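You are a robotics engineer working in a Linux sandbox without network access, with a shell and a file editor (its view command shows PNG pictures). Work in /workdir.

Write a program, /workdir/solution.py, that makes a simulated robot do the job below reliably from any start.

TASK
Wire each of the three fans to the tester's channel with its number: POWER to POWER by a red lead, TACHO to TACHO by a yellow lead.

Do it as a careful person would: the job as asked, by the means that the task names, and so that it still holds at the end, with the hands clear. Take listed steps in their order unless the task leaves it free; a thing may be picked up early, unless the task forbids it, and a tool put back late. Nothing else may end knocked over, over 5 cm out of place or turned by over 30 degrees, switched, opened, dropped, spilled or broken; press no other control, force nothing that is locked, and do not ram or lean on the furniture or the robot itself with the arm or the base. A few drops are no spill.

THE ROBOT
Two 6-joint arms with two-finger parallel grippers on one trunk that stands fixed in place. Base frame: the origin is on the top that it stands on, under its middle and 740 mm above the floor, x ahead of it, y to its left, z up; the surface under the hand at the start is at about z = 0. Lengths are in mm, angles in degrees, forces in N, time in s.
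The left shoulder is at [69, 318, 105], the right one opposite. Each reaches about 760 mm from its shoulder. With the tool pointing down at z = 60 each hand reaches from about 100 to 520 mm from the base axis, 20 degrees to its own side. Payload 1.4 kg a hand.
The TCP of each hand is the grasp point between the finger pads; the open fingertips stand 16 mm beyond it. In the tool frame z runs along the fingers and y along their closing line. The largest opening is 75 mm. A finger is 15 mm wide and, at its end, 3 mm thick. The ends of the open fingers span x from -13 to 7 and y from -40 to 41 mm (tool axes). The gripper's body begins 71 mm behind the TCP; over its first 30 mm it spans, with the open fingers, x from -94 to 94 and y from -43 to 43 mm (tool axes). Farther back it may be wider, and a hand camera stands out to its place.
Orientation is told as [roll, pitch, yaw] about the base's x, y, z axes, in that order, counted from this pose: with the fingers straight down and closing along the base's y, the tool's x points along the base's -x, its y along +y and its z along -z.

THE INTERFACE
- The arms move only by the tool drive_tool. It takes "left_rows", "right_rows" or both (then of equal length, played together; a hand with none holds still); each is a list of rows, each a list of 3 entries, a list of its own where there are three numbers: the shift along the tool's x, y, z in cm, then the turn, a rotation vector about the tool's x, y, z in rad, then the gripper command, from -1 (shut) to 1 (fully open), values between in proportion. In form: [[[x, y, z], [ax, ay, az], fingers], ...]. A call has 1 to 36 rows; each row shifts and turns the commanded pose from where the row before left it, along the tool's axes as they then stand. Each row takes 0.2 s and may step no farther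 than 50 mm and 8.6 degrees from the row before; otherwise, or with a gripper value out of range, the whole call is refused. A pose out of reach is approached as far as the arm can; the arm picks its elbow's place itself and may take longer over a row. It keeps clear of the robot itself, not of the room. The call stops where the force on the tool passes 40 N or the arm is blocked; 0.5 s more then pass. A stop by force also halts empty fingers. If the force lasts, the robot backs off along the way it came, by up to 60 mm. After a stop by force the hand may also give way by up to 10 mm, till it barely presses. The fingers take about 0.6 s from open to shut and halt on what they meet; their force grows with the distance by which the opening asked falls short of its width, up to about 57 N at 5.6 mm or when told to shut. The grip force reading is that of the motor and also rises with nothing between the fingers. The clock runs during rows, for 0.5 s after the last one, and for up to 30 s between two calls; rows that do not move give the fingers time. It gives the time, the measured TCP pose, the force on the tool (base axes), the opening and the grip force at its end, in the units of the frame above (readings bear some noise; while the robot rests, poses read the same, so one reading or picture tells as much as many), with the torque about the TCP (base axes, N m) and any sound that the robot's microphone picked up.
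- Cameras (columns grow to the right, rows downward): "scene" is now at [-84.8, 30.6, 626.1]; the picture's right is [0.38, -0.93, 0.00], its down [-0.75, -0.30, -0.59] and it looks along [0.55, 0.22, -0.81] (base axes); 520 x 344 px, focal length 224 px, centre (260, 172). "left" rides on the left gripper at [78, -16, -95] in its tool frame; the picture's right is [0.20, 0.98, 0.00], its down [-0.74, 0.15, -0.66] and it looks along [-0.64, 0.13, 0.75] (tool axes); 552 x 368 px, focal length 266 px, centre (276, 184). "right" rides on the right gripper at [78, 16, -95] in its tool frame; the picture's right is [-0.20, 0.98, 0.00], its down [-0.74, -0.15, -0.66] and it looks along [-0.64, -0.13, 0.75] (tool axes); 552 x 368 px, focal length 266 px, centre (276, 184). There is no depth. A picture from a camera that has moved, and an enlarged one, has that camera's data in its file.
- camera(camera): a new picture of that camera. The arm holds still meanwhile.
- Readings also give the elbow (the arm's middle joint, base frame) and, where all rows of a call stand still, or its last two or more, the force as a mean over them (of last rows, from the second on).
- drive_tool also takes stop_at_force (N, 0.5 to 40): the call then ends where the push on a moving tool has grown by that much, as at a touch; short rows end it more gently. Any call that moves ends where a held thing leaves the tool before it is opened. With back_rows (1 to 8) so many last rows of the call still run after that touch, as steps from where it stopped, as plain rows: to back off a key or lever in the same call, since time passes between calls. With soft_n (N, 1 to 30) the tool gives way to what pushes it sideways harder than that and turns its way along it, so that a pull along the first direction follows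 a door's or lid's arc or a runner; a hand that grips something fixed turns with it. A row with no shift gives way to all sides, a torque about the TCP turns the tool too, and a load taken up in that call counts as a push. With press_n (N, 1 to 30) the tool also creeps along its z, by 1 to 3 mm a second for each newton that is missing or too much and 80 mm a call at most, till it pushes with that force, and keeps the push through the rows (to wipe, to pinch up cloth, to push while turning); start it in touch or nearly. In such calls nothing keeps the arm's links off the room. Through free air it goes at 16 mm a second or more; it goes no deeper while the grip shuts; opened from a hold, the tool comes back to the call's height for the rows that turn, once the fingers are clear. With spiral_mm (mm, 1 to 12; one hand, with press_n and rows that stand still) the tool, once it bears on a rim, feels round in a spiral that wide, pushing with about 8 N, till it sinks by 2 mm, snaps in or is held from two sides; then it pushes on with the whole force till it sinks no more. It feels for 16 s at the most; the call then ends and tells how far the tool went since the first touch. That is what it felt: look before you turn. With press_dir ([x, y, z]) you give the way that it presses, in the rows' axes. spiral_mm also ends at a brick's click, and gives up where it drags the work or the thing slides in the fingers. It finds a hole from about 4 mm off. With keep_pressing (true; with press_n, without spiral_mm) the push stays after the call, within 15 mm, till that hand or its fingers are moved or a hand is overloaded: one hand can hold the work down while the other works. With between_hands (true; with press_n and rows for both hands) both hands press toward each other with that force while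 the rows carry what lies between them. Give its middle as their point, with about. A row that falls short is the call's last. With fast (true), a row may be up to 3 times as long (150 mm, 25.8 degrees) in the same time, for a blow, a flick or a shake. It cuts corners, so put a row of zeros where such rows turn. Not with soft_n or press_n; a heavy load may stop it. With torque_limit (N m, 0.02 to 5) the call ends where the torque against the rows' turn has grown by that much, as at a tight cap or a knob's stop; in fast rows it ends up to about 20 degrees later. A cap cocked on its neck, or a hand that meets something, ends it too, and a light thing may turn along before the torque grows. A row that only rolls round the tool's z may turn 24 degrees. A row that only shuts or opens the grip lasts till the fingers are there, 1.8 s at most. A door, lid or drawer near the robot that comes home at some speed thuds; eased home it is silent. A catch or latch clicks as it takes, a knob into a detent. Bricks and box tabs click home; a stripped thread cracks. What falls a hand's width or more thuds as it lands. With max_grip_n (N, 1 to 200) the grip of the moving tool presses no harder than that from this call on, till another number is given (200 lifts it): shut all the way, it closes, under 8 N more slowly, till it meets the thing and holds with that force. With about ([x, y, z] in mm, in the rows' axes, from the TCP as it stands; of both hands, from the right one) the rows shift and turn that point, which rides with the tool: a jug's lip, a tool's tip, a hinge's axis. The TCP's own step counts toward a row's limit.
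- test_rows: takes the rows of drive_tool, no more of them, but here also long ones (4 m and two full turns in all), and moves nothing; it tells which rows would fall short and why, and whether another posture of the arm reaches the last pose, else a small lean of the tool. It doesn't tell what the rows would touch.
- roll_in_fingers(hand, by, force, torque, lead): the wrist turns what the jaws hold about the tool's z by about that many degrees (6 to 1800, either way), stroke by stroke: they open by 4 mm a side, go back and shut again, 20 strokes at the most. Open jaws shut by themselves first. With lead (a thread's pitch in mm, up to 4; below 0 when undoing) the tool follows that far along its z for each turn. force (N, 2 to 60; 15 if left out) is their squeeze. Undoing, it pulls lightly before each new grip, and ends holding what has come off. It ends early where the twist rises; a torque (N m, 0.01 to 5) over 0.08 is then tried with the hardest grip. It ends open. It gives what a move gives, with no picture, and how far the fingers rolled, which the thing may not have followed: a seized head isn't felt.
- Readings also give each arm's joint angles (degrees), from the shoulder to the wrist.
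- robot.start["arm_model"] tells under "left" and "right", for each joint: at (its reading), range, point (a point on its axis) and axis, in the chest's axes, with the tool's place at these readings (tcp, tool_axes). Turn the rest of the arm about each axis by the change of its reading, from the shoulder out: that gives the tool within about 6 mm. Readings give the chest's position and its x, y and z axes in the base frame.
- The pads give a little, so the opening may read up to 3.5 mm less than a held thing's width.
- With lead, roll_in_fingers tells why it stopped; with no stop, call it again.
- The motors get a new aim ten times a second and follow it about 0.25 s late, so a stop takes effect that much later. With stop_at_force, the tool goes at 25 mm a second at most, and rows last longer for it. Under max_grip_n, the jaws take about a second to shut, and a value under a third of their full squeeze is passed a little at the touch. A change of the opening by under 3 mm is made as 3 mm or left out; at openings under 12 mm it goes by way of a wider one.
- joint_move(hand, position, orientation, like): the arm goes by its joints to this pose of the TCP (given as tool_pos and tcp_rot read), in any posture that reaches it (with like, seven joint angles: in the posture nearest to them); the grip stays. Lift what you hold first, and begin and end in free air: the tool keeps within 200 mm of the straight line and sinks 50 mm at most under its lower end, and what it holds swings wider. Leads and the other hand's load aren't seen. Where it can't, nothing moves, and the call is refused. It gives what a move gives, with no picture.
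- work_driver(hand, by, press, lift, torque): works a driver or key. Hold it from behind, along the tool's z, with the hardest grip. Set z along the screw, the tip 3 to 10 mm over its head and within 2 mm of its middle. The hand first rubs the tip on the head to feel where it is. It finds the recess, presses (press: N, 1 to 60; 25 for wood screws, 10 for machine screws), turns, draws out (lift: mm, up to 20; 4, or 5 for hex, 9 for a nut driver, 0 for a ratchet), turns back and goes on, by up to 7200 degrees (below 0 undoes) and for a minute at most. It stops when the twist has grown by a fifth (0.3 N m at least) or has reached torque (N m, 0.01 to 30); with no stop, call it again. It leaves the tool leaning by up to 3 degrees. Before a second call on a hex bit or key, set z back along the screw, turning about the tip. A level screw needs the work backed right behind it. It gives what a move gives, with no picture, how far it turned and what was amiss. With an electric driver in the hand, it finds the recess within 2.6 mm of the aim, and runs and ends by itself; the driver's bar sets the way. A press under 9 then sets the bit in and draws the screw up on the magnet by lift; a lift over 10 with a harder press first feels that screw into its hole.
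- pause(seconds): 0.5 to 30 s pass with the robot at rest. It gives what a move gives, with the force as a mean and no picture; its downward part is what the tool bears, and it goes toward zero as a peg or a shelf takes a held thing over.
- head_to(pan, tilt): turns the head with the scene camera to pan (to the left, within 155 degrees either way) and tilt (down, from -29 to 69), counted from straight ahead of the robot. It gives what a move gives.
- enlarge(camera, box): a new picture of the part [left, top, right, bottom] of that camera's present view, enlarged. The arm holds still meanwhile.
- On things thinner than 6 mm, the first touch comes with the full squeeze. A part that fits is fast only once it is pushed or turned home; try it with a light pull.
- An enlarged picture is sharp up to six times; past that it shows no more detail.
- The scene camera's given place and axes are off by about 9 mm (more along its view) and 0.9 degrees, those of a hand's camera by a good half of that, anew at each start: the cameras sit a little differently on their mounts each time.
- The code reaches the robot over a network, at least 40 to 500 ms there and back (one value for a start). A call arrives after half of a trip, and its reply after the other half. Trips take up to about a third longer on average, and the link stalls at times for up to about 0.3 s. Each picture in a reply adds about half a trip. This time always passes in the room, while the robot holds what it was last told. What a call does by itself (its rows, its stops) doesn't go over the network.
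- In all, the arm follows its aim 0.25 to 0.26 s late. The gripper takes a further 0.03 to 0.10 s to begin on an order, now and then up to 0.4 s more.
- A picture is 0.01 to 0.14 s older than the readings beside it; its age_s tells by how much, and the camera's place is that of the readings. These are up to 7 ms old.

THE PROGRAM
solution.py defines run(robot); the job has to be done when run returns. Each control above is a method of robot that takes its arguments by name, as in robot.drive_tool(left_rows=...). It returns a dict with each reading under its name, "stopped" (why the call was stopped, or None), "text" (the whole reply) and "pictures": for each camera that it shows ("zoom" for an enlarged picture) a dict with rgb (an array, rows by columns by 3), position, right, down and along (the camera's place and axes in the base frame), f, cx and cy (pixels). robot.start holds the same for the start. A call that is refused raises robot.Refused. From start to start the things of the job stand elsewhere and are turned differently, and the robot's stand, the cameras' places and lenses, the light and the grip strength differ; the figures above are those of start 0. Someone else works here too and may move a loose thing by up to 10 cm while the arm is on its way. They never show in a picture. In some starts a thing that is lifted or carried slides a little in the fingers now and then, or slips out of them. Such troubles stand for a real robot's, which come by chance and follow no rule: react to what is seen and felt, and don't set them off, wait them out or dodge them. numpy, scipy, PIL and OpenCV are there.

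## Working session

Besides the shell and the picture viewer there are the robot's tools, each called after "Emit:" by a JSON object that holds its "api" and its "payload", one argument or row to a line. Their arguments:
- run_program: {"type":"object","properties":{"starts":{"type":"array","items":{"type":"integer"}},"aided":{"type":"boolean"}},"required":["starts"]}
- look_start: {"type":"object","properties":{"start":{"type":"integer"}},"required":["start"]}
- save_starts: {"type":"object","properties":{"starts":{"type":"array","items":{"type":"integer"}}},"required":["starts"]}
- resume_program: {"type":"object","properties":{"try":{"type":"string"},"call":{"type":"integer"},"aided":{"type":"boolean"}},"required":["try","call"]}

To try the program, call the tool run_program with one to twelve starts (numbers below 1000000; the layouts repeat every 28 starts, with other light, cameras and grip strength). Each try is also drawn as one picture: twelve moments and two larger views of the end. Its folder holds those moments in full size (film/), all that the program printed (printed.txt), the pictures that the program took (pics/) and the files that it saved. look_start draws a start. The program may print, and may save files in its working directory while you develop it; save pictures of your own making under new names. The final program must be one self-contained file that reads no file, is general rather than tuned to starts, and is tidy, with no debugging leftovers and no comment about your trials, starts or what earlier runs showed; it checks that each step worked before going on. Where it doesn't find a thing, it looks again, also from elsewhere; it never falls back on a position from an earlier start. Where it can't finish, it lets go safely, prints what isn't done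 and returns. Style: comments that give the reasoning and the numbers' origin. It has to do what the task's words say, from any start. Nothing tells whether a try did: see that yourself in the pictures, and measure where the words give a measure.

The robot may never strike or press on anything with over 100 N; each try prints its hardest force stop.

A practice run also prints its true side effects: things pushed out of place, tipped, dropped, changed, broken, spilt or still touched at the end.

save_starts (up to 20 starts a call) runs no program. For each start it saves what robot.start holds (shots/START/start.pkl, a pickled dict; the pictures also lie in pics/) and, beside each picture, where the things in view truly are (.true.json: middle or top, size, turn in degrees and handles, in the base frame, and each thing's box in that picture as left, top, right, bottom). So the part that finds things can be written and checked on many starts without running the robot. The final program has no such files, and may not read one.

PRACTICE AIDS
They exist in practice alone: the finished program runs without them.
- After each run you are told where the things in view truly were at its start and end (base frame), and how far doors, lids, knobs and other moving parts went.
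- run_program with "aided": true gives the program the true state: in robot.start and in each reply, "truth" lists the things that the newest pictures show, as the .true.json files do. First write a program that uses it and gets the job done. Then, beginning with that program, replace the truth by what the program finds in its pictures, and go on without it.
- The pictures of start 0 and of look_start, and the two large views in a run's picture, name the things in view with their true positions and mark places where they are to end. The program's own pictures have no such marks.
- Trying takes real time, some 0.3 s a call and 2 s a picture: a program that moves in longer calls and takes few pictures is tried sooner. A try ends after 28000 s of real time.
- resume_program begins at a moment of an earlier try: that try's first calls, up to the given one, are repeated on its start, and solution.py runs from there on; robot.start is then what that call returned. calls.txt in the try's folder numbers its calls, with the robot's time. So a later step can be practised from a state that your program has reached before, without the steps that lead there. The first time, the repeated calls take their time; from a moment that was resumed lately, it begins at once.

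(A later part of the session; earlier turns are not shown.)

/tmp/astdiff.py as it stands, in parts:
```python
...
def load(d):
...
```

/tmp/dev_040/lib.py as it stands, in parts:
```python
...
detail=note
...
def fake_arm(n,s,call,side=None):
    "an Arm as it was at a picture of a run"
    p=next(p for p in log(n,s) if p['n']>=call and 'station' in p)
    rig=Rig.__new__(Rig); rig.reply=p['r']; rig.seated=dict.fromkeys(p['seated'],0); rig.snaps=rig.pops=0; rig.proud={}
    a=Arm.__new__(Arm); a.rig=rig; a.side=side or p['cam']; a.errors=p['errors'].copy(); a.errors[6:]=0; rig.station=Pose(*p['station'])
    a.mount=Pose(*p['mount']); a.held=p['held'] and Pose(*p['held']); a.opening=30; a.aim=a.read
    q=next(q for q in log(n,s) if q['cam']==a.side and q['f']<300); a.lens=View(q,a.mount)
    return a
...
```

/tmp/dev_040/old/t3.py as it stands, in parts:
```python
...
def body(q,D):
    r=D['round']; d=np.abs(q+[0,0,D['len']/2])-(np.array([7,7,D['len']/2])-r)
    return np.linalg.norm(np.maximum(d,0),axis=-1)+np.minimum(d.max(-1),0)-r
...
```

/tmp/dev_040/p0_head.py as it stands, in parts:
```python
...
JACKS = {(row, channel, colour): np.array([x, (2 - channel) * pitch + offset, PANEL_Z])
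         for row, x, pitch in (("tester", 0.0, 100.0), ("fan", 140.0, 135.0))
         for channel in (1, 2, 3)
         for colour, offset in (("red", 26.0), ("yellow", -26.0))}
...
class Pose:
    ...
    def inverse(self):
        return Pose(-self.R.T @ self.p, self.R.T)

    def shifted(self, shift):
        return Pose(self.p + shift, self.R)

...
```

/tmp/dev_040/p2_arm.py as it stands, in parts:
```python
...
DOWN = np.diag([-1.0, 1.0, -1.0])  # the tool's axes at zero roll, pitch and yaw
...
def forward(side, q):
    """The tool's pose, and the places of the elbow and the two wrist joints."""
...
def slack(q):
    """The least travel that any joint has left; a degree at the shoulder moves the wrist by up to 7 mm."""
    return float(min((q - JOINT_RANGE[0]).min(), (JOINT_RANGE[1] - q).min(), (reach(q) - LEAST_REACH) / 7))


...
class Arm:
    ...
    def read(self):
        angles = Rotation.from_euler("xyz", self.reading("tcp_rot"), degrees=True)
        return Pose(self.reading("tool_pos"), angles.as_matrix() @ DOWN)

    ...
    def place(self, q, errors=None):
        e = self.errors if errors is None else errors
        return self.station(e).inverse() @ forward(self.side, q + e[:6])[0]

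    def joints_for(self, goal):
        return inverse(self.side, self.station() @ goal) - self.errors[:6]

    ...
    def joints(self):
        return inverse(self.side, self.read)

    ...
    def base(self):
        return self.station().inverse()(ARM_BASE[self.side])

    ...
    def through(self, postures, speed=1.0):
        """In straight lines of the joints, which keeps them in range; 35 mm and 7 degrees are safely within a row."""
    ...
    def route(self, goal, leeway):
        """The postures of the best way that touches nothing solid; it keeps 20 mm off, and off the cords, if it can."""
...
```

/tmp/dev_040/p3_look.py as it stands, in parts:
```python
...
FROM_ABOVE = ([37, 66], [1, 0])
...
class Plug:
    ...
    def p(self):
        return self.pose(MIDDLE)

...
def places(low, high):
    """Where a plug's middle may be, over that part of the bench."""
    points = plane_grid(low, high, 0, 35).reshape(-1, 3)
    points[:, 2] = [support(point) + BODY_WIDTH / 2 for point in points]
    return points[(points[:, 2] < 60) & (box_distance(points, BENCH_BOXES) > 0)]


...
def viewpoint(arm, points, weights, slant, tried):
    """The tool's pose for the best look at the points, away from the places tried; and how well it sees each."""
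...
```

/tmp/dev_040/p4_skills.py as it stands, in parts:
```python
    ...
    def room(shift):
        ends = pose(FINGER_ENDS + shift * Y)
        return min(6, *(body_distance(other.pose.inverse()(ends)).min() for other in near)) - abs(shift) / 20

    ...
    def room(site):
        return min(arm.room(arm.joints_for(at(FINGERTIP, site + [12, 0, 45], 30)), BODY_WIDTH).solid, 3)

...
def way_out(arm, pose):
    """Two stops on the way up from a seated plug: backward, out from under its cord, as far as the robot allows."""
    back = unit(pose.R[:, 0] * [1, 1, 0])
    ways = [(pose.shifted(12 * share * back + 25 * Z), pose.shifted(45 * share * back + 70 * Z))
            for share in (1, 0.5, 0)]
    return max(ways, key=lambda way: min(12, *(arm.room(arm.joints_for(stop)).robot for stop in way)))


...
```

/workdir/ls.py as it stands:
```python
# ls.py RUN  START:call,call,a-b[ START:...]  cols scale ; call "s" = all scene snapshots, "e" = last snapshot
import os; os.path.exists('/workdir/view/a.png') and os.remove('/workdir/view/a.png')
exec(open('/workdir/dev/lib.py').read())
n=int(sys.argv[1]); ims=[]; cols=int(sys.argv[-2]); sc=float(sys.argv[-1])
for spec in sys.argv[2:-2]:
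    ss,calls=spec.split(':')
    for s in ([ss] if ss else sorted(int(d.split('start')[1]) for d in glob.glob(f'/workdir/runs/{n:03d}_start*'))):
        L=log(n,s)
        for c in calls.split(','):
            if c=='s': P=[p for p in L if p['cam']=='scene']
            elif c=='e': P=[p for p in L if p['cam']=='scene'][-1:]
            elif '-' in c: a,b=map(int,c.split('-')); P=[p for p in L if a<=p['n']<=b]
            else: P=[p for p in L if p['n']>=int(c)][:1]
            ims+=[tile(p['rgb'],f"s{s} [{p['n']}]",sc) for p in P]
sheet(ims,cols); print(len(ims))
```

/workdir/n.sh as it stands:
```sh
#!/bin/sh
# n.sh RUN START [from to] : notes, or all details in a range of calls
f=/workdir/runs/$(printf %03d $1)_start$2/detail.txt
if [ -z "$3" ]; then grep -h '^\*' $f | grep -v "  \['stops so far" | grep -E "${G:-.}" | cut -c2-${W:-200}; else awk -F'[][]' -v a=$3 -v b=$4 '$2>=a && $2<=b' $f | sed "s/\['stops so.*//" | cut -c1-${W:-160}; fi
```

View /workdir/view/a.png

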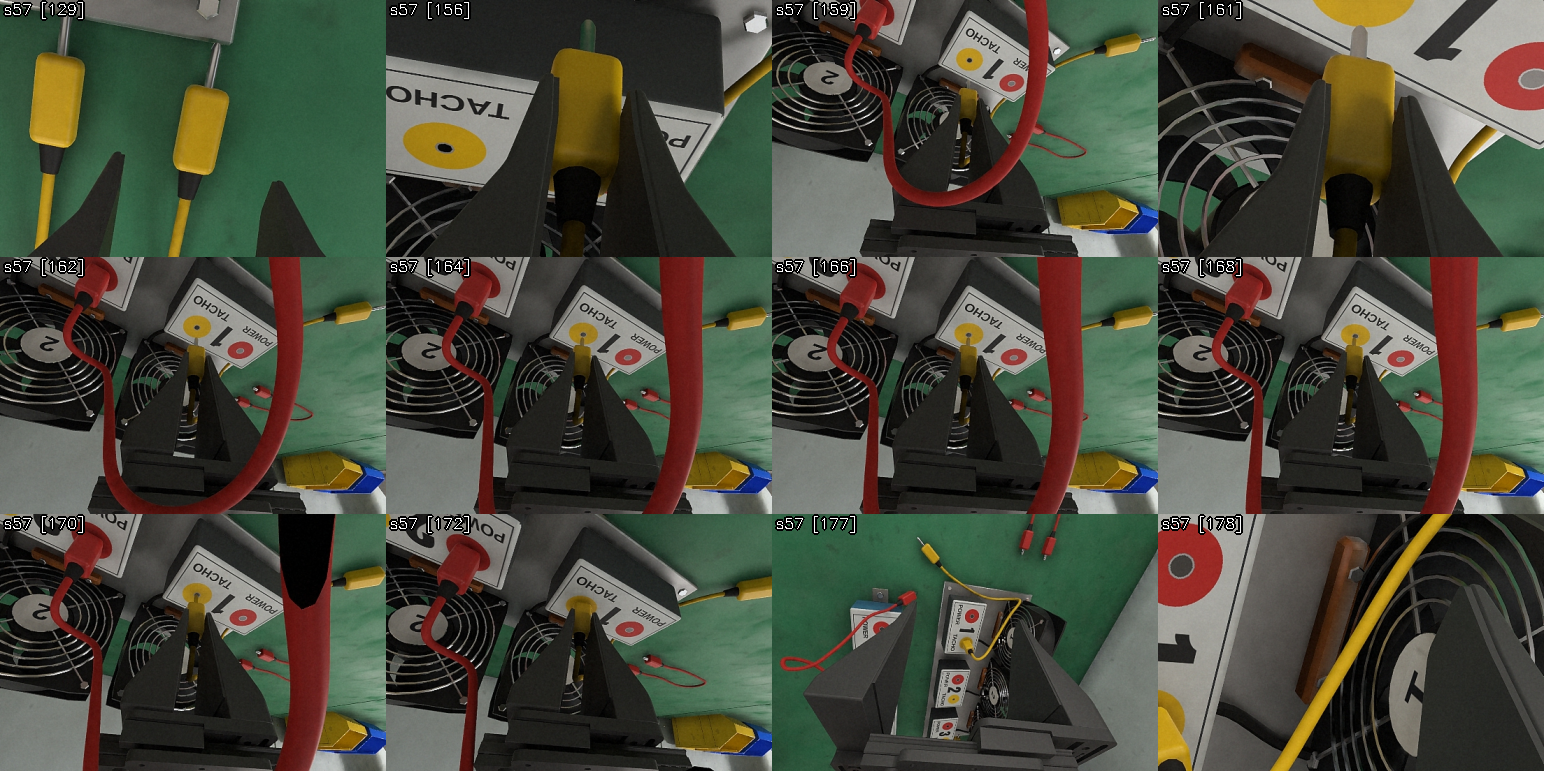

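```bash
cd /workdir/dev; cat lib.py; cat spy.py | head -120; cat e21.py; sed -n 175,215p p4_skills.py; sed -n 300,320p p2_arm.py
```

```text
import glob,pickle,time,sys
for _f in sorted(glob.glob('/workdir/dev/p[0-9]_*.py')): exec(compile(open(_f).read(),_f,'exec'))
def note(*a,**k): print(*a)
detail=note
class Pic(dict):
    def __missing__(s,k):
        if k!='rgb': raise KeyError(k)
        return cv2.imdecode(s['jpg'],1)[...,::-1].copy()
def log(n,s='*'):
    d=glob.glob(f'/workdir/runs/{n:03d}_start{s}')[0]
    return [Pic(p,dir=d) for p in pickle.load(open(d+'/log.pkl','rb'))]
def pic(n,s,call): return next(p for p in log(n,s) if p['n']>=call)
def view_of(p): return View(p,Pose(*p['pose']))
def tool_of(p,h=None):
    r=p['r']; h=h or p['cam']; return Pose(r[h+'_tool_pos'],Rotation.from_euler('xyz',r[h+'_tcp_rot'],degrees=True).as_matrix()@DOWN)
np.set_printoptions(suppress=True,linewidth=200)
def sheet(ims,cols,path='/workdir/view/a.png'):
    ims=list(ims)
    while len(ims)%cols: ims.append(ims[0]*0)
    cv2.imwrite(path,np.vstack([np.hstack(ims[i:i+cols]) for i in range(0,len(ims),cols)])[...,::-1])
def tile(im,text,sc):
    im=cv2.resize(np.asarray(im,'u1'),(int(552*sc),int(368*sc)),interpolation=cv2.INTER_AREA).copy(); cv2.putText(im,text,(3,14),0,.5,(0,0,0),3); cv2.putText(im,text,(3,14),0,.5,(255,255,255),1); return im
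def draw_plug(im,v,pose,col=(0,255,255)):
    for sh in (BODY_SHAPE,RELIEF_SHAPE):
        cv2.polylines(im,[(cv2.convexHull(v.project(pose(sh)).astype('f4'))*16).astype('i4')],True,col,1,cv2.LINE_AA,4)
def fake_arm(n,s,call,side=None):
    "an Arm as it was at a picture of a run"
    p=next(p for p in log(n,s) if p['n']>=call and 'station' in p)
    rig=Rig.__new__(Rig); rig.reply=p['r']; rig.seated=dict.fromkeys(p['seated'],0); rig.snaps=rig.pops=0; rig.proud={}
    a=Arm.__new__(Arm); a.rig=rig; a.side=side or p['cam']; a.errors=p['errors'].copy(); a.errors[6:]=0; rig.station=Pose(*p['station'])
    a.mount=Pose(*p['mount']); a.held=p['held'] and Pose(*p['held']); a.opening=30; a.aim=a.read
    q=next(q for q in log(n,s) if q['cam']==a.side and q['f']<300); a.lens=View(q,a.mount)
    return a
def arm_at(n,s,call,side):
    "an Arm at any picture (also a scene snapshot)"
    L=log(n,s); prev=[p for p in L if p['n']<=call and 'station' in p and p['cam']==side][-1]
    a=fake_arm(n,s,prev['n'],side); p=next(p for p in L if p['n']>=call); a.rig.reply=p['r']; a.aim=a.read
    a.rig.seated=dict.fromkeys([q for q in L if q['n']<=call and 'seated' in q][-1]['seated'],0); a.opening=max(p['r'][side+'_width'],0)
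    return a
def _repr(self):
    roll = (np.degrees(np.arctan2(self.pose.R[2, 1], self.pose.R[2, 0])) + 45) % 90 - 45
    odd = f"/s{-np.degrees(np.arcsin(self.axis[2])):.0f}r{roll:.0f}" if abs(self.axis[2]) > .1 or abs(roll) > 6 else ""
    return f"{self.colour[0]}({','.join(str(int(v)) for v in self.p.round())})@{heading(self.axis):.0f}{odd}q{self.quality * 100:.0f}"
Plug.__repr__=_repr


import pickle as _pickle, time as _time
LIMIT=2800
class Spy:
    "development only: logs calls and pictures"
    def __init__(s,robot):
        s._r=robot; s.start=robot.start; s.Refused=robot.Refused; s.log=[]; s.n=0; s.last=robot.start; s.lines=[]; s.rig=None
    def __getattr__(s,name):
        f=getattr(s._r,name)
        def call(**kw):
            if s.rig and s.last['clock']>LIMIT: raise KeyboardInterrupt
            o=f(**kw); s.n+=1
            for k,p in (o.get('pictures') or {}).items():
                jpg=cv2.imencode('.jpg',p['rgb'][...,::-1],[cv2.IMWRITE_JPEG_QUALITY,98,cv2.IMWRITE_JPEG_SAMPLING_FACTOR,cv2.IMWRITE_JPEG_SAMPLING_FACTOR_444])[1]; p={a:b for a,b in p.items() if a!='rgb'}; p.update(jpg=jpg,cam=kw.get('camera',k),truth=o.get('truth'),n=s.n,r={k:v for k,v in s.last.items() if k not in('pictures','text','arm_model','truth')})
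                s.log.append(p)
            if 'left_tool_pos' in o:
                s.last=o
                h='right' if 'right_rows' in kw or kw.get('hand')=='right' else 'left'
                extra=[l for l in o['text'].split('\n') if l.split(':')[0] not in o and l.strip() and not l.startswith('stop')]+[f'{k}={o[k]}' for k in o if k not in s.start and k!='truth' and 'allow' not in k and not k.startswith('stop') and 'mean' not in k]
                where=''
                if s.rig and s.rig.station: 
                    a=s.rig.arms[h]; s.rig.reply=o; H=a.here; where=f'{H.p.round(0)} yaw {heading(-H.R[:,0]):.0f} tilt {np.degrees(np.arcsin(-H.R[2,0])):.0f}'
                odd='press_n' not in kw and (extra or o['stopped'])
                (note if odd else detail)(f'{name[:5]} {h[0]} t{o["clock"]} {where} F{o[h+"_wrist_force"]} w{o[h+"_width"]}',{k:v for k,v in kw.items() if 'rows' not in k and k!='press_dir'} or '',(o['stopped'] or '')[:110],extra or '')
            return o
        return call
    def save(s):
        _pickle.dump(s.log,open('log.pkl','wb')); open('detail.txt','w').write('\n'.join(s.lines))
def detail(*a):
    SPY.lines.append(' '.join(map(str,[f'[{SPY.n}]',*[round(float(x),1) if isinstance(x,(float,np.floating)) and abs(x)>2 else x for x in a]])))
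def note(*a,end=None,start=None):
    if end is not None: SPY.pending=a; return
    if start is not None: a=SPY.pending+a
    detail(*a); SPY.lines[-1]='*'+SPY.lines[-1]
def _keep(arm,view): SPY.log[-1].update(pose=(view.pose.p,view.pose.R),station=(arm.station().p,arm.station().R),mount=(arm.mount.p,arm.mount.R),seated=dict(arm.rig.seated),held=arm.held and (arm.held.p,arm.held.R),errors=arm.errors)
_look,_orient=Arm.look,Arm.orient
def _l(arm,*a): v=_look(arm,*a); _keep(arm,v); return v
def _o(arm,*a): v=_orient(arm,*a); _keep(arm,v[0]); detail('orient',v[1]); return v
Arm.look,Arm.orient=_l,_o
def snapshot(arm,point=None,span=250):
    "scene zoom"
    p=SPY.start['pictures']['scene']; lens=View(p,picture_pose(p))
    arm.rig.picture('scene',lens,arm.station()(arm.here.p if point is None else point),span)
_insert=insert
def insert(arm,jack,*a):
    ok=_insert(arm,jack,*a)
    if not ok or jack[0]=='tester': snapshot(arm,[60,JACKS[jack][1]*.7,30],650)
    return ok
_init=Rig.__init__
def _i(rig,robot): _init(rig,robot); SPY.rig=rig
Rig.__init__=_i
def _repr(self):
    roll = (np.degrees(np.arctan2(self.pose.R[2, 1], self.pose.R[2, 0])) + 45) % 90 - 45
    odd = f"/s{-np.degrees(np.arcsin(self.axis[2])):.0f}r{roll:.0f}" if abs(self.axis[2]) > .1 or abs(roll) > 6 else ""
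    return f"{self.colour[0]}({','.join(str(int(v)) for v in self.p.round())})@{heading(self.axis):.0f}{odd}q{self.quality * 100:.0f}"
Plug.__repr__=_repr
def run(robot):
    global SPY
    import traceback
    SPY=Spy(robot); np.set_printoptions(suppress=True); t=_time.process_time(); job=None
    try:
        job=Job(SPY); job.do(); snapshot(job.arm,[60,0,30],650); job.report()
    except Trouble as e: note('GAVE UP',e); print('GAVE UP',e)
    except KeyboardInterrupt: print('TIME')
    except Exception as e: note('CRASH',traceback.format_exc()); print('CRASH',repr(e))
    finally:
        SPY.save(); print('seated',job and len(job.rig.seated),'troubles',sum('TROUBLE' in l for l in SPY.lines),'cpu',round(_time.process_time()-t))

def unfitness(arm, place, direction, neighbours):
    """How bad a place on the mat is for a plug that is to be picked up again: for the arm, and for the other leads."""
    postures = {tilt: arm.joints_for(Pose(place + 3 * Z, tool_axes(direction + 180, tilt))) for tilt in (-15, 5)}
    leads = [other.p - np.outer([-10, 20, 50, 80, 110, 140], other.axis) for other in neighbours]
    crowding = sum(max(60 - np.linalg.norm(lead - place, axis=1).min(), 0) for lead in leads)
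    return crowding + min(tilt + 15 + 4 * max(20 - slack(q), 0) + 2 * max(25 - arm.room(q, PICK_OPENING).solid, 0)
                          for tilt, q in postures.items())


def aloft(arm, point, height):
    """The pose in which the lead hangs down over that point. That high, the wrist only reaches with the hand tilted."""
    bearing, distance = heading(point - arm.base), np.linalg.norm((point - arm.base)[:2])
    # The cord arches out by some 50 mm before it hangs. The wrist is up to 150 mm behind, and has to keep its reach.
    place = np.r_[arm.base[:2], height] + turn(Z * bearing) @ X * max(distance - 50, 160 + LEAST_REACH)
    poses = [Pose(place, tool_axes(bearing, tilt)) for tilt in (45, 55, 65, 75)]
    return max(poses, key=lambda pose: min(slack(arm.joints_for(pose)), 10))


def draw_out(arm, picker, lead, neighbours):
    """Lift the whole lead off the bench, and let its other end down where the picker will get at it easily.

    Dragged along the mat, a lead would sweep the others with it. Lowered beyond the reach of its tether, its free end
    is afterwards drawn toward the jack by a few centimetres, which lays it flat with its pin pointing outward.
    """
    jack, side = lead.jacks[0], lead.side

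    def beyond(direction, distance):
        return (JACKS[jack] + turn(Z * direction) @ X * distance) * [1, 1, 0] + Z * BODY_WIDTH / 2

    def cost(direction):
        q = arm.joints_for(aloft(arm, beyond(direction, 300), 230))
        tried = sum(abs(direction - before) < 12 for before in lead.drawn)  # what has led nowhere isn't repeated
        return (unfitness(picker, beyond(direction, 250), direction, neighbours) + abs(abs(direction) - 120) / 3
                + 4 * max(40 - arm.room(q).solid, 0) + 60 * tried)

    direction = min(side * np.arange(85, 141, 5), key=cost)
    if arm.held:
        lead.drawn.append(direction)
    x, y, _ = arm.here.p
    note("draw out to", beyond(direction, 250).round(), direction, round(cost(direction)))
        if not self.drive(poses + poses[-1:] * 2):
            raise Trouble("the arm was stopped")

    def correct(self, goal, step=6.0):
        """Move the aim by what the hand still lacks, which makes up for sag and friction."""
        if np.linalg.norm(self.reading("wrist_force")) > 20:  # more than friction: going on would only add to it
            raise Trouble("the hand is held back by something")
        self.go(self.target.nudged(self.here.offset_to(goal)), step=step)

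    def through(self, postures, speed=1.0):
        """In straight lines of the joints, which keeps them in range; 35 mm and 7 degrees are safely within a row."""
        poses, start = [], inverse(self.side, self.aim)
        for end in postures:
            coarse = [forward(self.side, start + (end - start) * s)[0] for s in np.linspace(0, 1, 11)]
            steps = np.reshape([a.offset_to(b) for a, b in zip(coarse, coarse[1:])], (-1, 2, 3))
            shares = eased(10 * (np.linalg.norm(steps, axis=2) / [35.0, 7.0]).max() / speed)
            poses += [forward(self.side, start + (end - start) * share)[0] for share in shares]
            start = end
        if not self.drive(poses + poses[-1:] * 3):
            raise Trouble("the arm was stopped on its way")
```

```bash
cd /workdir/dev; cat > /tmp/rise.py <<'E'
exec(open('/workdir/dev/lib.py').read())
import re,os
for r in (39,43):
  for d in sorted(glob.glob(f'/workdir/runs/{r:03d}_start*')):
    s=int(d.split('start')[1]); out=[]
    L=log(r,s)
    def log(n,s_,L=L,orig=log): return L
    for l in open(d+'/detail.txt'):
        m=re.match(r"\*\[(\d+)\] insert \('(\w+)', (\d), '(\w+)'\) yaw (-?\d+).*True",l)
        if not m: continue
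        a=fake_arm(r,s,int(m[1])); a.held=None; a.opening=26
        far=way_out(a,a.here)[1]
        res=[(up,slack(a.joints_for(far.shifted(up*Z))),a.room(a.joints_for(far.shifted(up*Z))).robot) for up in (0,25,50,75,100)]
        ok=[up for up,sl,ro in res if sl>2 and ro>min(12,res[0][2]-1)]
        out.append(f"{m[2][0]}{m[3]}{m[4][0]}:{max(ok,default=-1)}")
    log=log.__defaults__[1]
    print(r,s,' '.join(out))
E
python3 /tmp/rise.py
```

```text
39 28 f2r:100 t2r:75 t1y:75 f1r:100 t1r:50 t2y:75 f3r:75 t3r:100 t3y:50
39 29 f2r:75 t2r:100 f1y:75 t1y:75 f1r:75 t1r:75 f2y:75 t2y:75 f3r:50 t3r:75
39 30 f2r:100 t2r:25 f1y:50 t1y:75 f1r:75 t1r:75 f2y:75 t2y:50 f3r:100 t3r:100 t3y:100
39 31 f2y:50 t2y:75 f3r:100 t3r:75 t3y:100 f2r:100 t2r:100 f1y:75 t1y:75 f1r:75 t1r:75
39 34 f2r:100 t2r:25 f1y:100 t1y:75 f1r:75 t1r:75 f2y:75 t2y:75 f3r:100 t3r:100 f3y:75 t3y:75
39 35 f2r:100 t2r:50 f1y:75 t1y:75 f1r:75 t1r:100 f2y:100 t2y:75 f3r:50 t3r:100 t3y:75
39 38 
39 39 f2r:75 t2r:100 f1y:100 t1y:75 f1r:100 t1r:50 f2y:75 t2y:75 f3r:100 t3r:100 f3y:25 t3y:50
39 41 f2r:100 t2r:25 f1y:75 t1y:75 f1r:100 t1r:75 f2y:75 t2y:50 f3r:75 t3r:100 f3y:50 t3y:75
39 43 f2r:75 t2r:100 f1y:100 t1y:75 f1r:100 t1r:75 f2y:100 t2y:50 f3r:50 t3r:100 f3y:50 t3y:25
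39 47 f2r:100 t2r:75 f1y:100 t1y:100 f1r:100 t1r:100 t2y:50 f3r:50 t3r:100 t3y:75
39 74 f2r:100 t2r:100 f1y:75 t1y:75 f1r:100 t1r:75 f2y:50 t2y:50 f3r:50 t3r:100 f3y:50 t3y:50
43 29 f2r:100 t2r:75 f1y:100 t1y:75 f1r:100 t1r:75 f2y:75 t2y:75 f3r:75 t3r:100 f3y:25 t3y:25
43 38 f2r:100 t2r:100 f1y:50 t1y:75 f1r:100 t1r:75 f2y:75 t2y:75 f3r:75 t3r:100 t3y:50
43 48 f2r:75 t2r:75 f1y:100 t1y:100 f1r:100 t1r:100 f2y:100 t2y:50 f3r:25 t3r:75 f3y:75 t3y:100
43 50 f2r:100 t2r:50 f1y:75 t1y:75 f1r:100 t1r:50 f2y:75 t2y:50 f3r:100 t3r:100 f3y:25 t3y:50
43 51 f2r:100 t2r:25 t1y:75 f1r:75 t1r:100 t2y:50 f3r:100 t3r:100 f3y:100 t3y:50
43 52 f2r:100 t2r:75 t1y:75 f1r:100 t1r:75 t2y:50 f3r:50 t3r:100 f3y:100 t3y:50
43 55 f2r:75 t2r:75 f1y:75 t1y:50 f1r:75 t1r:75 t2y:50 f3r:50 t3r:75 t3y:75
43 57 f2r:75 t2r:100 f1y:100 t1y:75 f1r:100 t1r:75 f2r:100 f2r:100 t2r:100 f3r:100 t3r:100 t3y:25 f1r:100 f1r:100 f1r:100
43 60 f2r:100 t2r:25 f1y:75 t1y:0 f1r:75 t1r:25 f2y:75 t2y:50 f3r:75 t3r:50 f3y:50 t3y:50
43 64 f2r:100 t2r:100 f1y:100 t1y:100 f1r:100 t1r:100 f2y:75 t2y:50 f3r:50 t3r:100 t3y:75
43 65 f2r:75 t2r:100 f1y:100 t1y:100 f1r:100 t1r:100 f2y:75 t2y:75 f3r:100 t3r:100 f3y:25 t3y:50
43 72 f2r:100 t2r:100 t1y:75 f1r:75 t1r:100 f3r:75 t3r:100 t3y:50
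```

```bash
cd /workdir/dev; cat > /tmp/r2.py <<'E'
exec(open('/workdir/dev/lib.py').read())
a=fake_arm(43,57,172); a.held=None; a.opening=75; a.rig.seated[('fan',1,'yellow')]=20
far=way_out(a,a.here)[1]; a.aim=forward(a.side,a.joints_for(far))[0]
b=fake_arm(43,57,177); goal=b.here
print(far.p.round(), (far@a.mount).p.round())
for q in a.route(goal,0): P=a.place(q); print(P.p.round(),(P@a.mount).p.round())
E
python3 /tmp/r2.py; cd /workdir; ls runs/043_start57/film
```

```text
[ 86.  90. 144.] [ -3.  41. 218.]
[ 86.  90. 214.] [ -3.  41. 288.]
[ 75. 210. 219.] [ 34. 255. 329.]
00_0s.png
01_59s.png
02_154s.png
03_245s.png
04_385s.png
05_741s.png
06_918s.png
07_1269s.png
08_1565s.png
09_1930s.png
10_2655s.png
11_2801s.png
```

```bash
cd /workdir; G="yellow'|inspect|stopped in|TROUBLE" W=220 ./n.sh 43 64; for s in 51 60; do G="stopped in|TROUBLE" W=250 ./n.sh 43 $s; done; grep -n "F\[" runs/043_start{51,60,64}/detail.txt | grep -i "force on the tool pass\|40" | grep -i stopped | grep -v "it sank" | cut -c1-260 | head
```

```text
[162] insert ('fan', 1, 'yellow') yaw 0 tip [-0.   0.3 -1.6] 0.4 0 -> [  0.7  -0.2 -14. ] True
[214] insert ('tester', 1, 'yellow') yaw -10 tip [-0.4  0.4 -1.1] 0.2 0 -> [  0.3  -0.2 -14. ] True
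[362] insert ('fan', 2, 'yellow') yaw 0 tip [ 0.5 -0.6 -1.2] 0.5 0 -> [  0.5  -0.2 -14.1] True
[413] insert ('tester', 2, 'yellow') yaw 0 tip [ 0.3 -0.  -1.6] 0.3 0 -> [  0.5  -0.2 -14.2] True
[462] drive r t931.2 [  80. -127.  167.] yaw -7 tilt 9 F[4.1, 0.2, 1.2] w74.9  stopped in row 7 (right hand): the force on the tool passed its limit at 40 N (the readings are from after the 
[613] TROUBLE missed the yellow cord
[660] insert ('fan', 3, 'yellow') yaw 10 tip [ 0.1  0.2 -1.4] 0.3 0 -> [ -0.1  -0.  -10. ] False
[662] drive r t1391.0 [ 121. -163.   67.] yaw 9 tilt 35 F[0.9, -0.1, -0.2] w12.9 {'stop_at_force': 0.5} stopped in row 3 (right hand): the force on the tool changed by as much as was asked; the commanded pose now l 
[669] inspect 1 f3y[0.1]
[717] insert ('tester', 3, 'yellow') yaw 0 tip [ 0.7  0.  -1.8] 0.3 0 -> [  1.   -0.5 -14. ] True
[737] inspect 2 f2r[-0.2] t2r[0.6] f1y[1.] t1y[0.7] f1r[0.9] t1r[-0.4] f2y[-0.1] t2y[1.6] f3r[0.3] t3r[-0.1] f3y[0.1] t3y[0.3]
[161] drive r t314.7 [130. 106.  75.] yaw 20 tilt 19 F[-1.7, -0.8, 0.8] w12.9 {'stop_at_force': 0.5} stopped in row 1 (right hand): the force on the tool changed by as much as was asked; the commanded pose now l 
[366] drive r t687.2 [127. -26.  79.] yaw 0 tilt 17 F[-3.1, 0.0, -1.1] w12.9 {'stop_at_force': 0.5} stopped in row 2 (right hand): the force on the tool changed by as much as was asked; the commanded pose now l 
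[471] drive l t872.0 [  66. -109.  160.] yaw -17 tilt 3 F[0.2, -0.1, -3.6] w75.0  stopped in row 6 (left hand): the force on the tool passed its limit at 40 N (the readings are from after the  
runs/043_start51/detail.txt:407:*[366] drive r t687.2 [127. -26.  79.] yaw 0 tilt 17 F[-3.1, 0.0, -1.1] w12.9 {'stop_at_force': 0.5} stopped in row 2 (right hand): the force on the tool changed by as much as was asked; the commanded pose now l 
runs/043_start51/detail.txt:411:[368] drive r t689.4 [129. -26.  75.] yaw -0 tilt 16 F[1.1, -0.1, -0.9] w12.9 {'press_n': 25} stopped in row 7 (right hand): the force on the tool passed its limit at 40 N (the readings are from after the ['heard=snap']
runs/043_start60/detail.txt:520:*[471] drive l t872.0 [  66. -109.  160.] yaw -17 tilt 3 F[0.2, -0.1, -3.6] w75.0  stopped in row 6 (left hand): the force on the tool passed its limit at 40 N (the readings are from after the  
runs/043_start64/detail.txt:511:*[462] drive r t931.2 [  80. -127.  167.] yaw -7 tilt 9 F[4.1, 0.2, 1.2] w74.9  stopped in row 7 (right hand): the force on the tool passed its limit at 40 N (the readings are from after the 
```

```bash
cd /workdir; W=330 ./n.sh 43 64 455 468; echo; W=330 ./n.sh 43 60 464 477; grep -l "passed its limit" runs/03[4-9]*/detail.txt | while read f; do grep -H "passed its limit" $f | grep -v press_n | cut -c1-170; done
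```

```text
[455] drive r t916.6 [ 129. -107.   86.] yaw -10 tilt 14 F[2.3, 0.1, 1.0] w12.9   
[456] orient True
[456] set in [ 0.5 -0.3 -1.1]
[457] drive r t922.6 [ 128. -106.   77.] yaw -10 tilt 16 F[1.8, 1.1, -1.3] w12.9 {'press_n': 25, 'spiral_mm': 4} stopped in row 10 (right hand): it sank and bears again, or is held from two sides; the commanded pose is now  ['the right tool went since the first touch=[-1.0, -0.2, -6.8]', 'heard=snap']
[458] orient True
*[458] insert ('fan', 3, 'red') yaw -10 tip [ 0.5 -0.3 -1.1] 0.3 0 -> [  0.9  -0.6 -10.2] True
[459] drive r t924.2 [ 128. -106.   75.] yaw -10 tilt 16 F[0.1, 0.5, 0.7] w25.7   
[460] drive r t927.8 [ 86. -99. 139.] yaw -10 tilt 16 F[0.8, 0.7, -0.6] w25.7   
[461] joint r t929.0 [ 84. -99. 142.] yaw -10 tilt 16 F[-0.1, 0.9, -1.1] w25.7 {'hand': 'right', 'position': [468.5083798238092, -240.04339216532045, 150.23869835613505], 'orientation': [-0.8148105306849308, -18.75566406470913, 30.234675382249986], 'like': [8.3, 25.7, 0.0, 68.6, 68.6, 84.0, -20.8]}  
*[462] drive r t931.2 [  80. -127.  167.] yaw -7 tilt 9 F[4.1, 0.2, 1.2] w74.9  stopped in row 7 (right hand): the force on the tool passed its limit at 40 N (the readings are from after the 
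[463] joint r t933.3 [  81. -129.  168.] yaw -7 tilt 9 F[3.5, 1.1, 3.0] w74.9 {'hand': 'right', 'position': [485.9, -262.4, 168.7], 'orientation': [-6.000000000000007, -11.499999999999996, 33.0], 'like': [7.7, 37.0, 0.0, 44.4, 85.6, 90.6, -24.7]}  
[464] drive r t939.4 [-49. -89. 214.] yaw 72 tilt -30 F[1.1, 1.1, 1.1] w74.9   
[465] orient True
[466] doubt -0.03 r(230,-120,12)@164q22
*[466] survey 1 [r(40,-204,8)@-171q87, y(163,-316,9)@69q100, y(208,-333,8)@69q100]
[467] drive r t946.7 [  44. -204.   64.] yaw 9 tilt 1 F[-0.7, -0.3, 0.1] w39.9   
[468] relocate r(38,-202,12)@-158/s31r-2q92
*[468] grasp r(38,-202,12)@-158/s31r-2q92 yaw 21 tilt/lean [11. -2.]

[464] drive l t859.9 [ 129. -105.   86.] yaw -19 tilt 14 F[0.4, -0.4, 0.2] w12.9   
[465] orient True
[465] set in [ 0.6 -0.6 -1.2]
[466] drive l t864.5 [ 128. -105.   76.] yaw -20 tilt 16 F[-0.4, -0.5, -0.5] w12.9 {'press_n': 25, 'spiral_mm': 4} stopped in row 10 (left hand): it sank and bears again, or is held from two sides; the commanded pose is now t ['the left tool went since the first touch=[-0.8, 0.2, -6.8]', 'heard=snap']
[467] orient True
*[467] insert ('fan', 3, 'red') yaw -20 tip [ 0.6 -0.6 -1.2] 0.5 0 -> [  1.1  -0.2 -10.7] True
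[468] drive l t865.6 [ 128. -105.   76.] yaw -20 tilt 16 F[0.0, -0.1, 0.9] w25.8   
[469] drive l t869.0 [ 87. -90. 141.] yaw -20 tilt 15 F[0.8, -0.4, -2.3] w26.0   
[470] joint l t870.2 [ 86. -90. 142.] yaw -20 tilt 15 F[0.1, 0.1, -1.5] w26.0 {'hand': 'left', 'position': [312.5658174227021, 150.37981908227587, 148.12461733028422], 'orientation': [-1.5396918592033801, -17.3739227998434, -18.38809401782299], 'like': [30.0, -1.1, 0.0, 101.3, 63.0, 91.6, 11.0]}  
*[471] drive l t872.0 [  66. -109.  160.] yaw -17 tilt 3 F[0.2, -0.1, -3.6] w75.0  stopped in row 6 (left hand): the force on the tool passed its limit at 40 N (the readings are from after the  
[472] joint l t873.1 [  67. -110.  161.] yaw -17 tilt 3 F[1.8, -0.4, 1.2] w75.0 {'hand': 'left', 'position': [292.8, 130.9, 161.2], 'orientation': [-8.099999999999998, -4.1, -16.0], 'like': [29.9, 7.5, 0.0, 88.2, 78.4, 83.1, 14.0]}  
[473] drive l t879.5 [  71. -212.  222.] yaw 64 tilt -9 F[0.9, 0.0, 1.5] w75.0   
[474] orient True
[475] doubt 0.33 r(165,-97,68)@-89/s-36r16q32
[476] doubt 0.52 r(187,-151,68)@-9/s51r19q43
[477] doubt 0.97 r(237,-171,12)@70q0
runs/034_start25/detail.txt:*[241] drive l t553.9 [350. 166.  39.] yaw 65 tilt 17 F[5.1, 1.0, 0.0] w13.2  stopped in row 21 (left hand): the force on the tool passed its 
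runs/034_start25/detail.txt:*[1024] drive l t2484.2 [  35. -234.   22.] yaw -51 tilt -0 F[-3.3, 3.6, -0.4] w3.0  stopped in row 33 (left hand): the force on the tool pass
runs/034_start26/detail.txt:*[161] drive l t344.2 [130. 109.  63.] yaw -0 tilt 19 F[-1.1, -0.2, -0.3] w25.8  stopped in row 1 (left hand): the force on the tool passed it
runs/037_start7/detail.txt:*[242] drive r t596.5 [ 40. 164.  61.] yaw 146 tilt -9 F[-0.5, 0.1, 1.9] w30.3  stopped in row 5 (right hand): the force on the tool passed its
runs/038_start46/detail.txt:*[616] drive l t1327.9 [ -2. -36.  90.] yaw 1 tilt 20 F[-0.4, -0.7, 1.1] w13.1  stopped in row 1 (left hand): the force on the tool passed its
runs/038_start46/detail.txt:*[1252] drive l t2724.4 [ 58. -45.  39.] yaw -2 tilt 11 F[-5.1, -3.2, 0.8] w13.8  stopped in row 10 (left hand): the force on the tool passed 
```

```bash
cd /workdir/dev; cat > /tmp/r3.py <<'E'
exec(open('/workdir/dev/lib.py').read())
for s,c in ((64,458),(60,467)):
    a=fake_arm(43,s,c); a.held=None; a.opening=75; a.rig.seated[('fan',3,'red')]=20
    far=way_out(a,a.here)[1]; a.aim=forward(a.side,a.joints_for(far))[0]
    a.rig.reply=dict(a.rig.reply); a.rig.reply[a.side+'_tool_pos']=a.aim.p; a.rig.reply[a.side+'_tcp_rot']=Rotation.from_matrix(a.aim.R@DOWN.T).as_euler('xyz',degrees=True)
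    side=-1; centre=JACKS[('fan',3,'red')][:2]
    points = places((-220, -420), (420, 420))
    weights = 0.01 + ((np.linalg.norm(points[:, :2] - centre, axis=1) < 330)* np.where(points[:, 1] * side > 60, 1, 0.1) * np.where(points[:, 2] < 20, 1, 0.3))
    goal,_=viewpoint(a,points,weights,FROM_ABOVE,[])
    print(s,a.side,a.base.round(),'start',a.joints.round(),far.p.round(),'goal',goal.p.round())
    way=a.route(goal,0)
    for q in way: print('  ',q.round(),a.place(q).p.round(),np.round(a.room(q)))
    rec=[]
    a.drive=lambda poses,**k: rec.extend(poses) or True
    a.through(way)
    for P in rec[:14]:
        q=inverse(a.side,P); print('     ',q.round(1),a.place(q).p.round(),np.round(a.room(q)))
E
python3 /tmp/r3.py; cat /workdir/runs/043_start64/printed.txt; python3 - <<'E'
import pickle
s=pickle.load(open('/workdir/shots/200/start.pkl','rb'))
for j in s['arm_model']['right']['joints'] if 'joints' in s['arm_model']['right'] else [s['arm_model']['right']]: print(j)
E
```

```text
64 right [-239.  146.  105.] start [  8.  25.  68.  69.  -6. -21.] [ 84. -99. 147.] goal [ 108. -128.  217.]
   [  8.  30.  36.  84.  -6. -21.] [ 104. -114.  252.] [ 93. 148.  93.  67.]
   [ 24.  21.  74.  68.  36. -99.] [ 108. -128.  217.] [ 94.  94. 179.  33.]
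      [  8.   25.2  65.9  70.4  -6.2 -21.1] [  86. -101.  155.] [ 72.  72. 134.  -4.]
      [  8.   26.2  60.   73.   -6.2 -21.1] [  93. -105.  175.] [ 86.  86. 127.   7.]
      [  8.   27.5  52.   76.7  -6.2 -21.1] [  99. -110.  201.] [105. 105. 116.  21.]
      [  8.   28.9  44.   80.3  -6.2 -21.1] [ 102. -113.  228.] [104. 127. 104.  43.]
      [  8.   29.9  38.1  83.   -6.2 -21.1] [ 104. -114.  246.] [ 96. 144.  96.  60.]
      [  8.   30.2  36.   84.   -6.2 -21.1] [ 104. -114.  252.] [ 93. 148.  93.  67.]
      [  8.1  30.2  36.2  83.9  -6.  -21.4] [ 103. -114.  252.] [ 93. 148.  93.  66.]
      [  8.3  30.1  36.6  83.7  -5.5 -22.4] [ 103. -115.  251.] [ 95. 147.  95.  65.]
      [  8.6  29.9  37.4  83.4  -4.6 -24.1] [ 103. -116.  249.] [ 97. 146.  97.  62.]
      [  9.1  29.6  38.5  82.9  -3.4 -26.3] [ 102. -117.  247.] [101. 142. 101.  60.]
      [  9.7  29.2  39.9  82.3  -1.9 -29.2] [ 101. -119.  245.] [106. 139. 106.  56.]
      [ 10.4  28.8  41.5  81.6  -0.1 -32.6] [ 101. -121.  242.] [112. 135. 112.  51.]
      [ 11.2  28.3  43.4  80.8   2.  -36.4] [ 100. -124.  239.] [119. 132. 119.  46.]
      [ 12.   27.8  45.4  79.9   4.3 -40.7] [  99. -126.  236.] [127. 128. 127.  41.]
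60 left [-162.   54.  105.] start [-30.  -2. 101.  64.  -2. -11.] [ 86. -89. 146.] goal [ 125. -177.  228.]
   [-30.   2.  81.  80.  -2. -11.] [ 86. -90. 216.] [ 87. 122.  87.  35.]
   [ -22.   10.   78.   81.   23. -104.] [ 125. -177.  228.] [101. 101. 164.  52.]
      [-30.1  -1.3  97.7  66.2  -2.  -11.2] [ 87. -90. 157.] [68. 68. 97.  2.]
      [-30.1  -0.   90.6  72.   -2.  -11.2] [ 88. -91. 182.] [89. 89. 95.  8.]
      [-30.1   1.3  83.6  77.8  -2.  -11.2] [ 87. -90. 207.] [ 90. 112.  90.  26.]
      [-30.1   1.8  80.7  80.2  -2.  -11.2] [ 86. -90. 216.] [ 87. 122.  87.  35.]
      [-30.1   1.8  80.7  80.2  -1.9 -11.6] [ 86. -90. 216.] [ 88. 122.  88.  35.]
      [-30.    1.9  80.6  80.2  -1.5 -12.7] [ 85. -91. 216.] [ 89. 121.  89.  34.]
      [-29.8   2.1  80.6  80.2  -1.  -14.7] [ 85. -94. 216.] [ 92. 121.  92.  33.]
      [-29.6   2.3  80.5  80.2  -0.3 -17.4] [ 84. -97. 215.] [ 96. 121.  96.  31.]
      [-29.3   2.6  80.4  80.3   0.7 -20.7] [  84. -101.  214.] [101. 122. 101.  29.]
      [-29.    2.9  80.3  80.3   1.8 -24.7] [  84. -106.  214.] [108. 122. 108.  28.]
      [-28.6   3.3  80.2  80.3   3.  -29.3] [  83. -111.  214.] [116. 121. 116.  26.]
      [-28.2   3.8  80.   80.3   4.4 -34.3] [  84. -117.  214.] [120. 120. 126.  25.]
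      [-27.7   4.2  79.9  80.3   5.9 -39.7] [  84. -123.  214.] [120. 120. 138.  24.]
      [-27.2   4.7  79.7  80.3   7.4 -45.5] [  86. -130.  214.] [120. 120. 150.  24.]
yellow lead 3: missed the yellow cord
All twelve plugs have snapped home.
seated 12 troubles 1 cpu 53
{'at': [0.38, 26.57, 0.0, 74.09, 80.96, 89.71, 0.3], 'range': [[-148.0, 173.0], [-88.0, 118.0], [0.0, 0.0], [2.0, 175.0], [-88.0, 88.0], [2.0, 178.0], [-118.0, 118.0]], 'point': [[60.0, -300.0, -40.9], [80.0, -299.8, 0.0], [80.0, -299.8, 0.0], [198.1, -299.1, 236.2], [450.0, -297.4, 249.8], [487.3, -297.2, 174.7], [446.9, -297.2, 140.5]], 'axis': [[0.0, 0.0, 1.0], [-0.0067, 1.0, 0.0], [0.0, 0.0, 0.0], [-0.0067, 1.0, 0.0], [-0.0067, 1.0, 0.0], [-0.9996, -0.0067, 0.0282], [-0.0283, 0.0048, -0.9996]], 'slides': [False, False, False, False, False, False, False], 'tcp': [399.2, -296.7, 10.8], 'tool_axes': [[-0.9996, -0.0014, 0.0283], [-0.0012, 1.0, 0.0048], [-0.0283, 0.0048, -0.9996]]}
```

```bash
cd /workdir; python3 ls.py 43 64:416,441-449,458,465 60:425,450-458,467,474 4 0.7
```

```text
12
```

View /workdir/view/a.png

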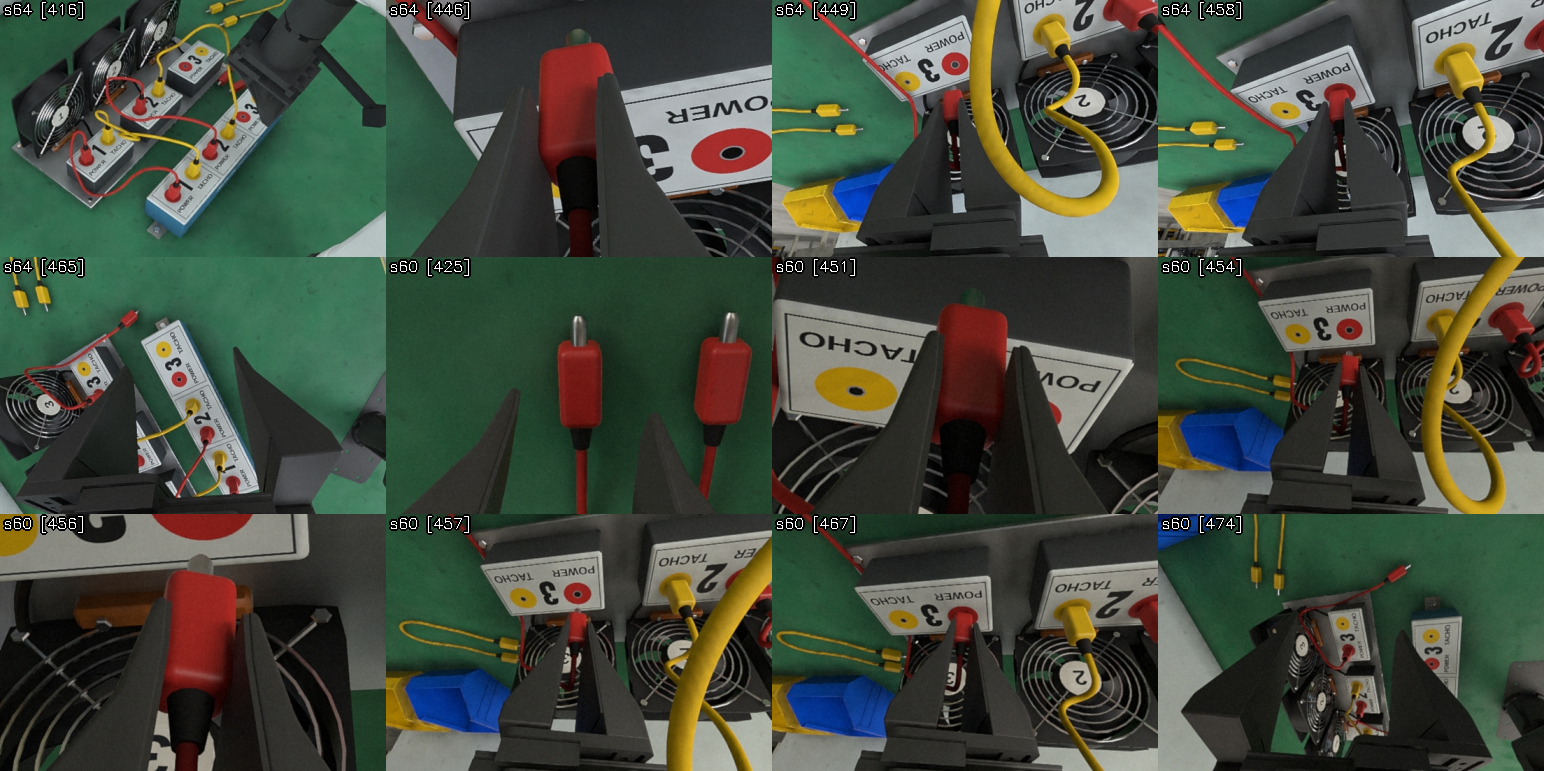

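```bash
cd /workdir; for f in way_out release detours route travel through go_and_look plan_insertion cords; do python3 - "$f" <<'E'
import ast,sys,difflib
def get(p,n):
    t=ast.parse(open(p).read())
    for x in ast.walk(t):
        if isinstance(x,ast.FunctionDef) and x.name==n:
            if ast.get_docstring(x): x.body=x.body[1:]
            return ast.unparse(x).split('\n')
    return []
a=get('runs/039_start28/solution.py',sys.argv[1]); b=get('runs/043_start57/solution.py',sys.argv[1])
print('\n'.join(l[:230] for l in difflib.unified_diff(a,b,lineterm='',n=0) if l[:2] not in('--','++','@@')))
E
done; grep -h "insert ('fan'" runs/0{38,39,43}_start*/detail.txt | grep -v "EXC" | sed -E "s/.*insert \('fan', ([0-9]), '(.).*yaw (-?[0-9]+) tip.*/\1\2 \3/" | sort | uniq -c | sort -k2,2 -k3,3n | awk '{printf "%s:%s×%s  ",$2,$3,$1}'
```

```text
-        found.append((up * lift_cost + inward * 15, within_range(aside, 4)))
+        if min(reach(q) - inward, reach(within_range(aside, 4))) > LEAST_REACH:
+            found.append((up * lift_cost + inward * 15, within_range(aside, 4)))
-def route(self, goal):
+def route(self, goal, leeway):
-    needed = min(3.0, self.room(start).solid - 2, self.room(end).solid - 2)
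+    needed = min(3.0, self.room(start).solid - 2, self.room(end).solid - 2) - leeway
-    self.through(self.route(goal), speed)
+    try:
+        way = self.route(goal, 0)
+    except Trouble:
+        way, speed = (self.route(goal, 8), 0.25)
+    self.through(way, speed)

+def go_and_look(arm, points, weights, tried, slant=FROM_ABOVE):
+    arm.opening = FULL_OPENING
+    for _ in range(3):
+        pose, seen = viewpoint(arm, points, weights, slant, tried)
+        tried.append((pose @ arm.mount).p)
+        with contextlib.suppress(Trouble):
+            arm.travel(pose)
+            return (*arm.orient(), seen)
+    raise Trouble("can't get to a place to look from")


1r:-30×1  1r:-20×16  1r:-10×14  1r:0×9  1r:10×3  1y:-60×2  1y:-20×1  1y:-10×1  1y:0×17  1y:10×7  1y:20×8  2r:-10×1  2r:0×36  2y:0×40  3r:-20×3  3r:-10×6  3r:0×22  3r:10×2  3r:30×1  3r:60×2  3y:-50×1  3y:-30×2  3y:-10×1  3y:0×20  3y:10×6  3y:20×9  
```

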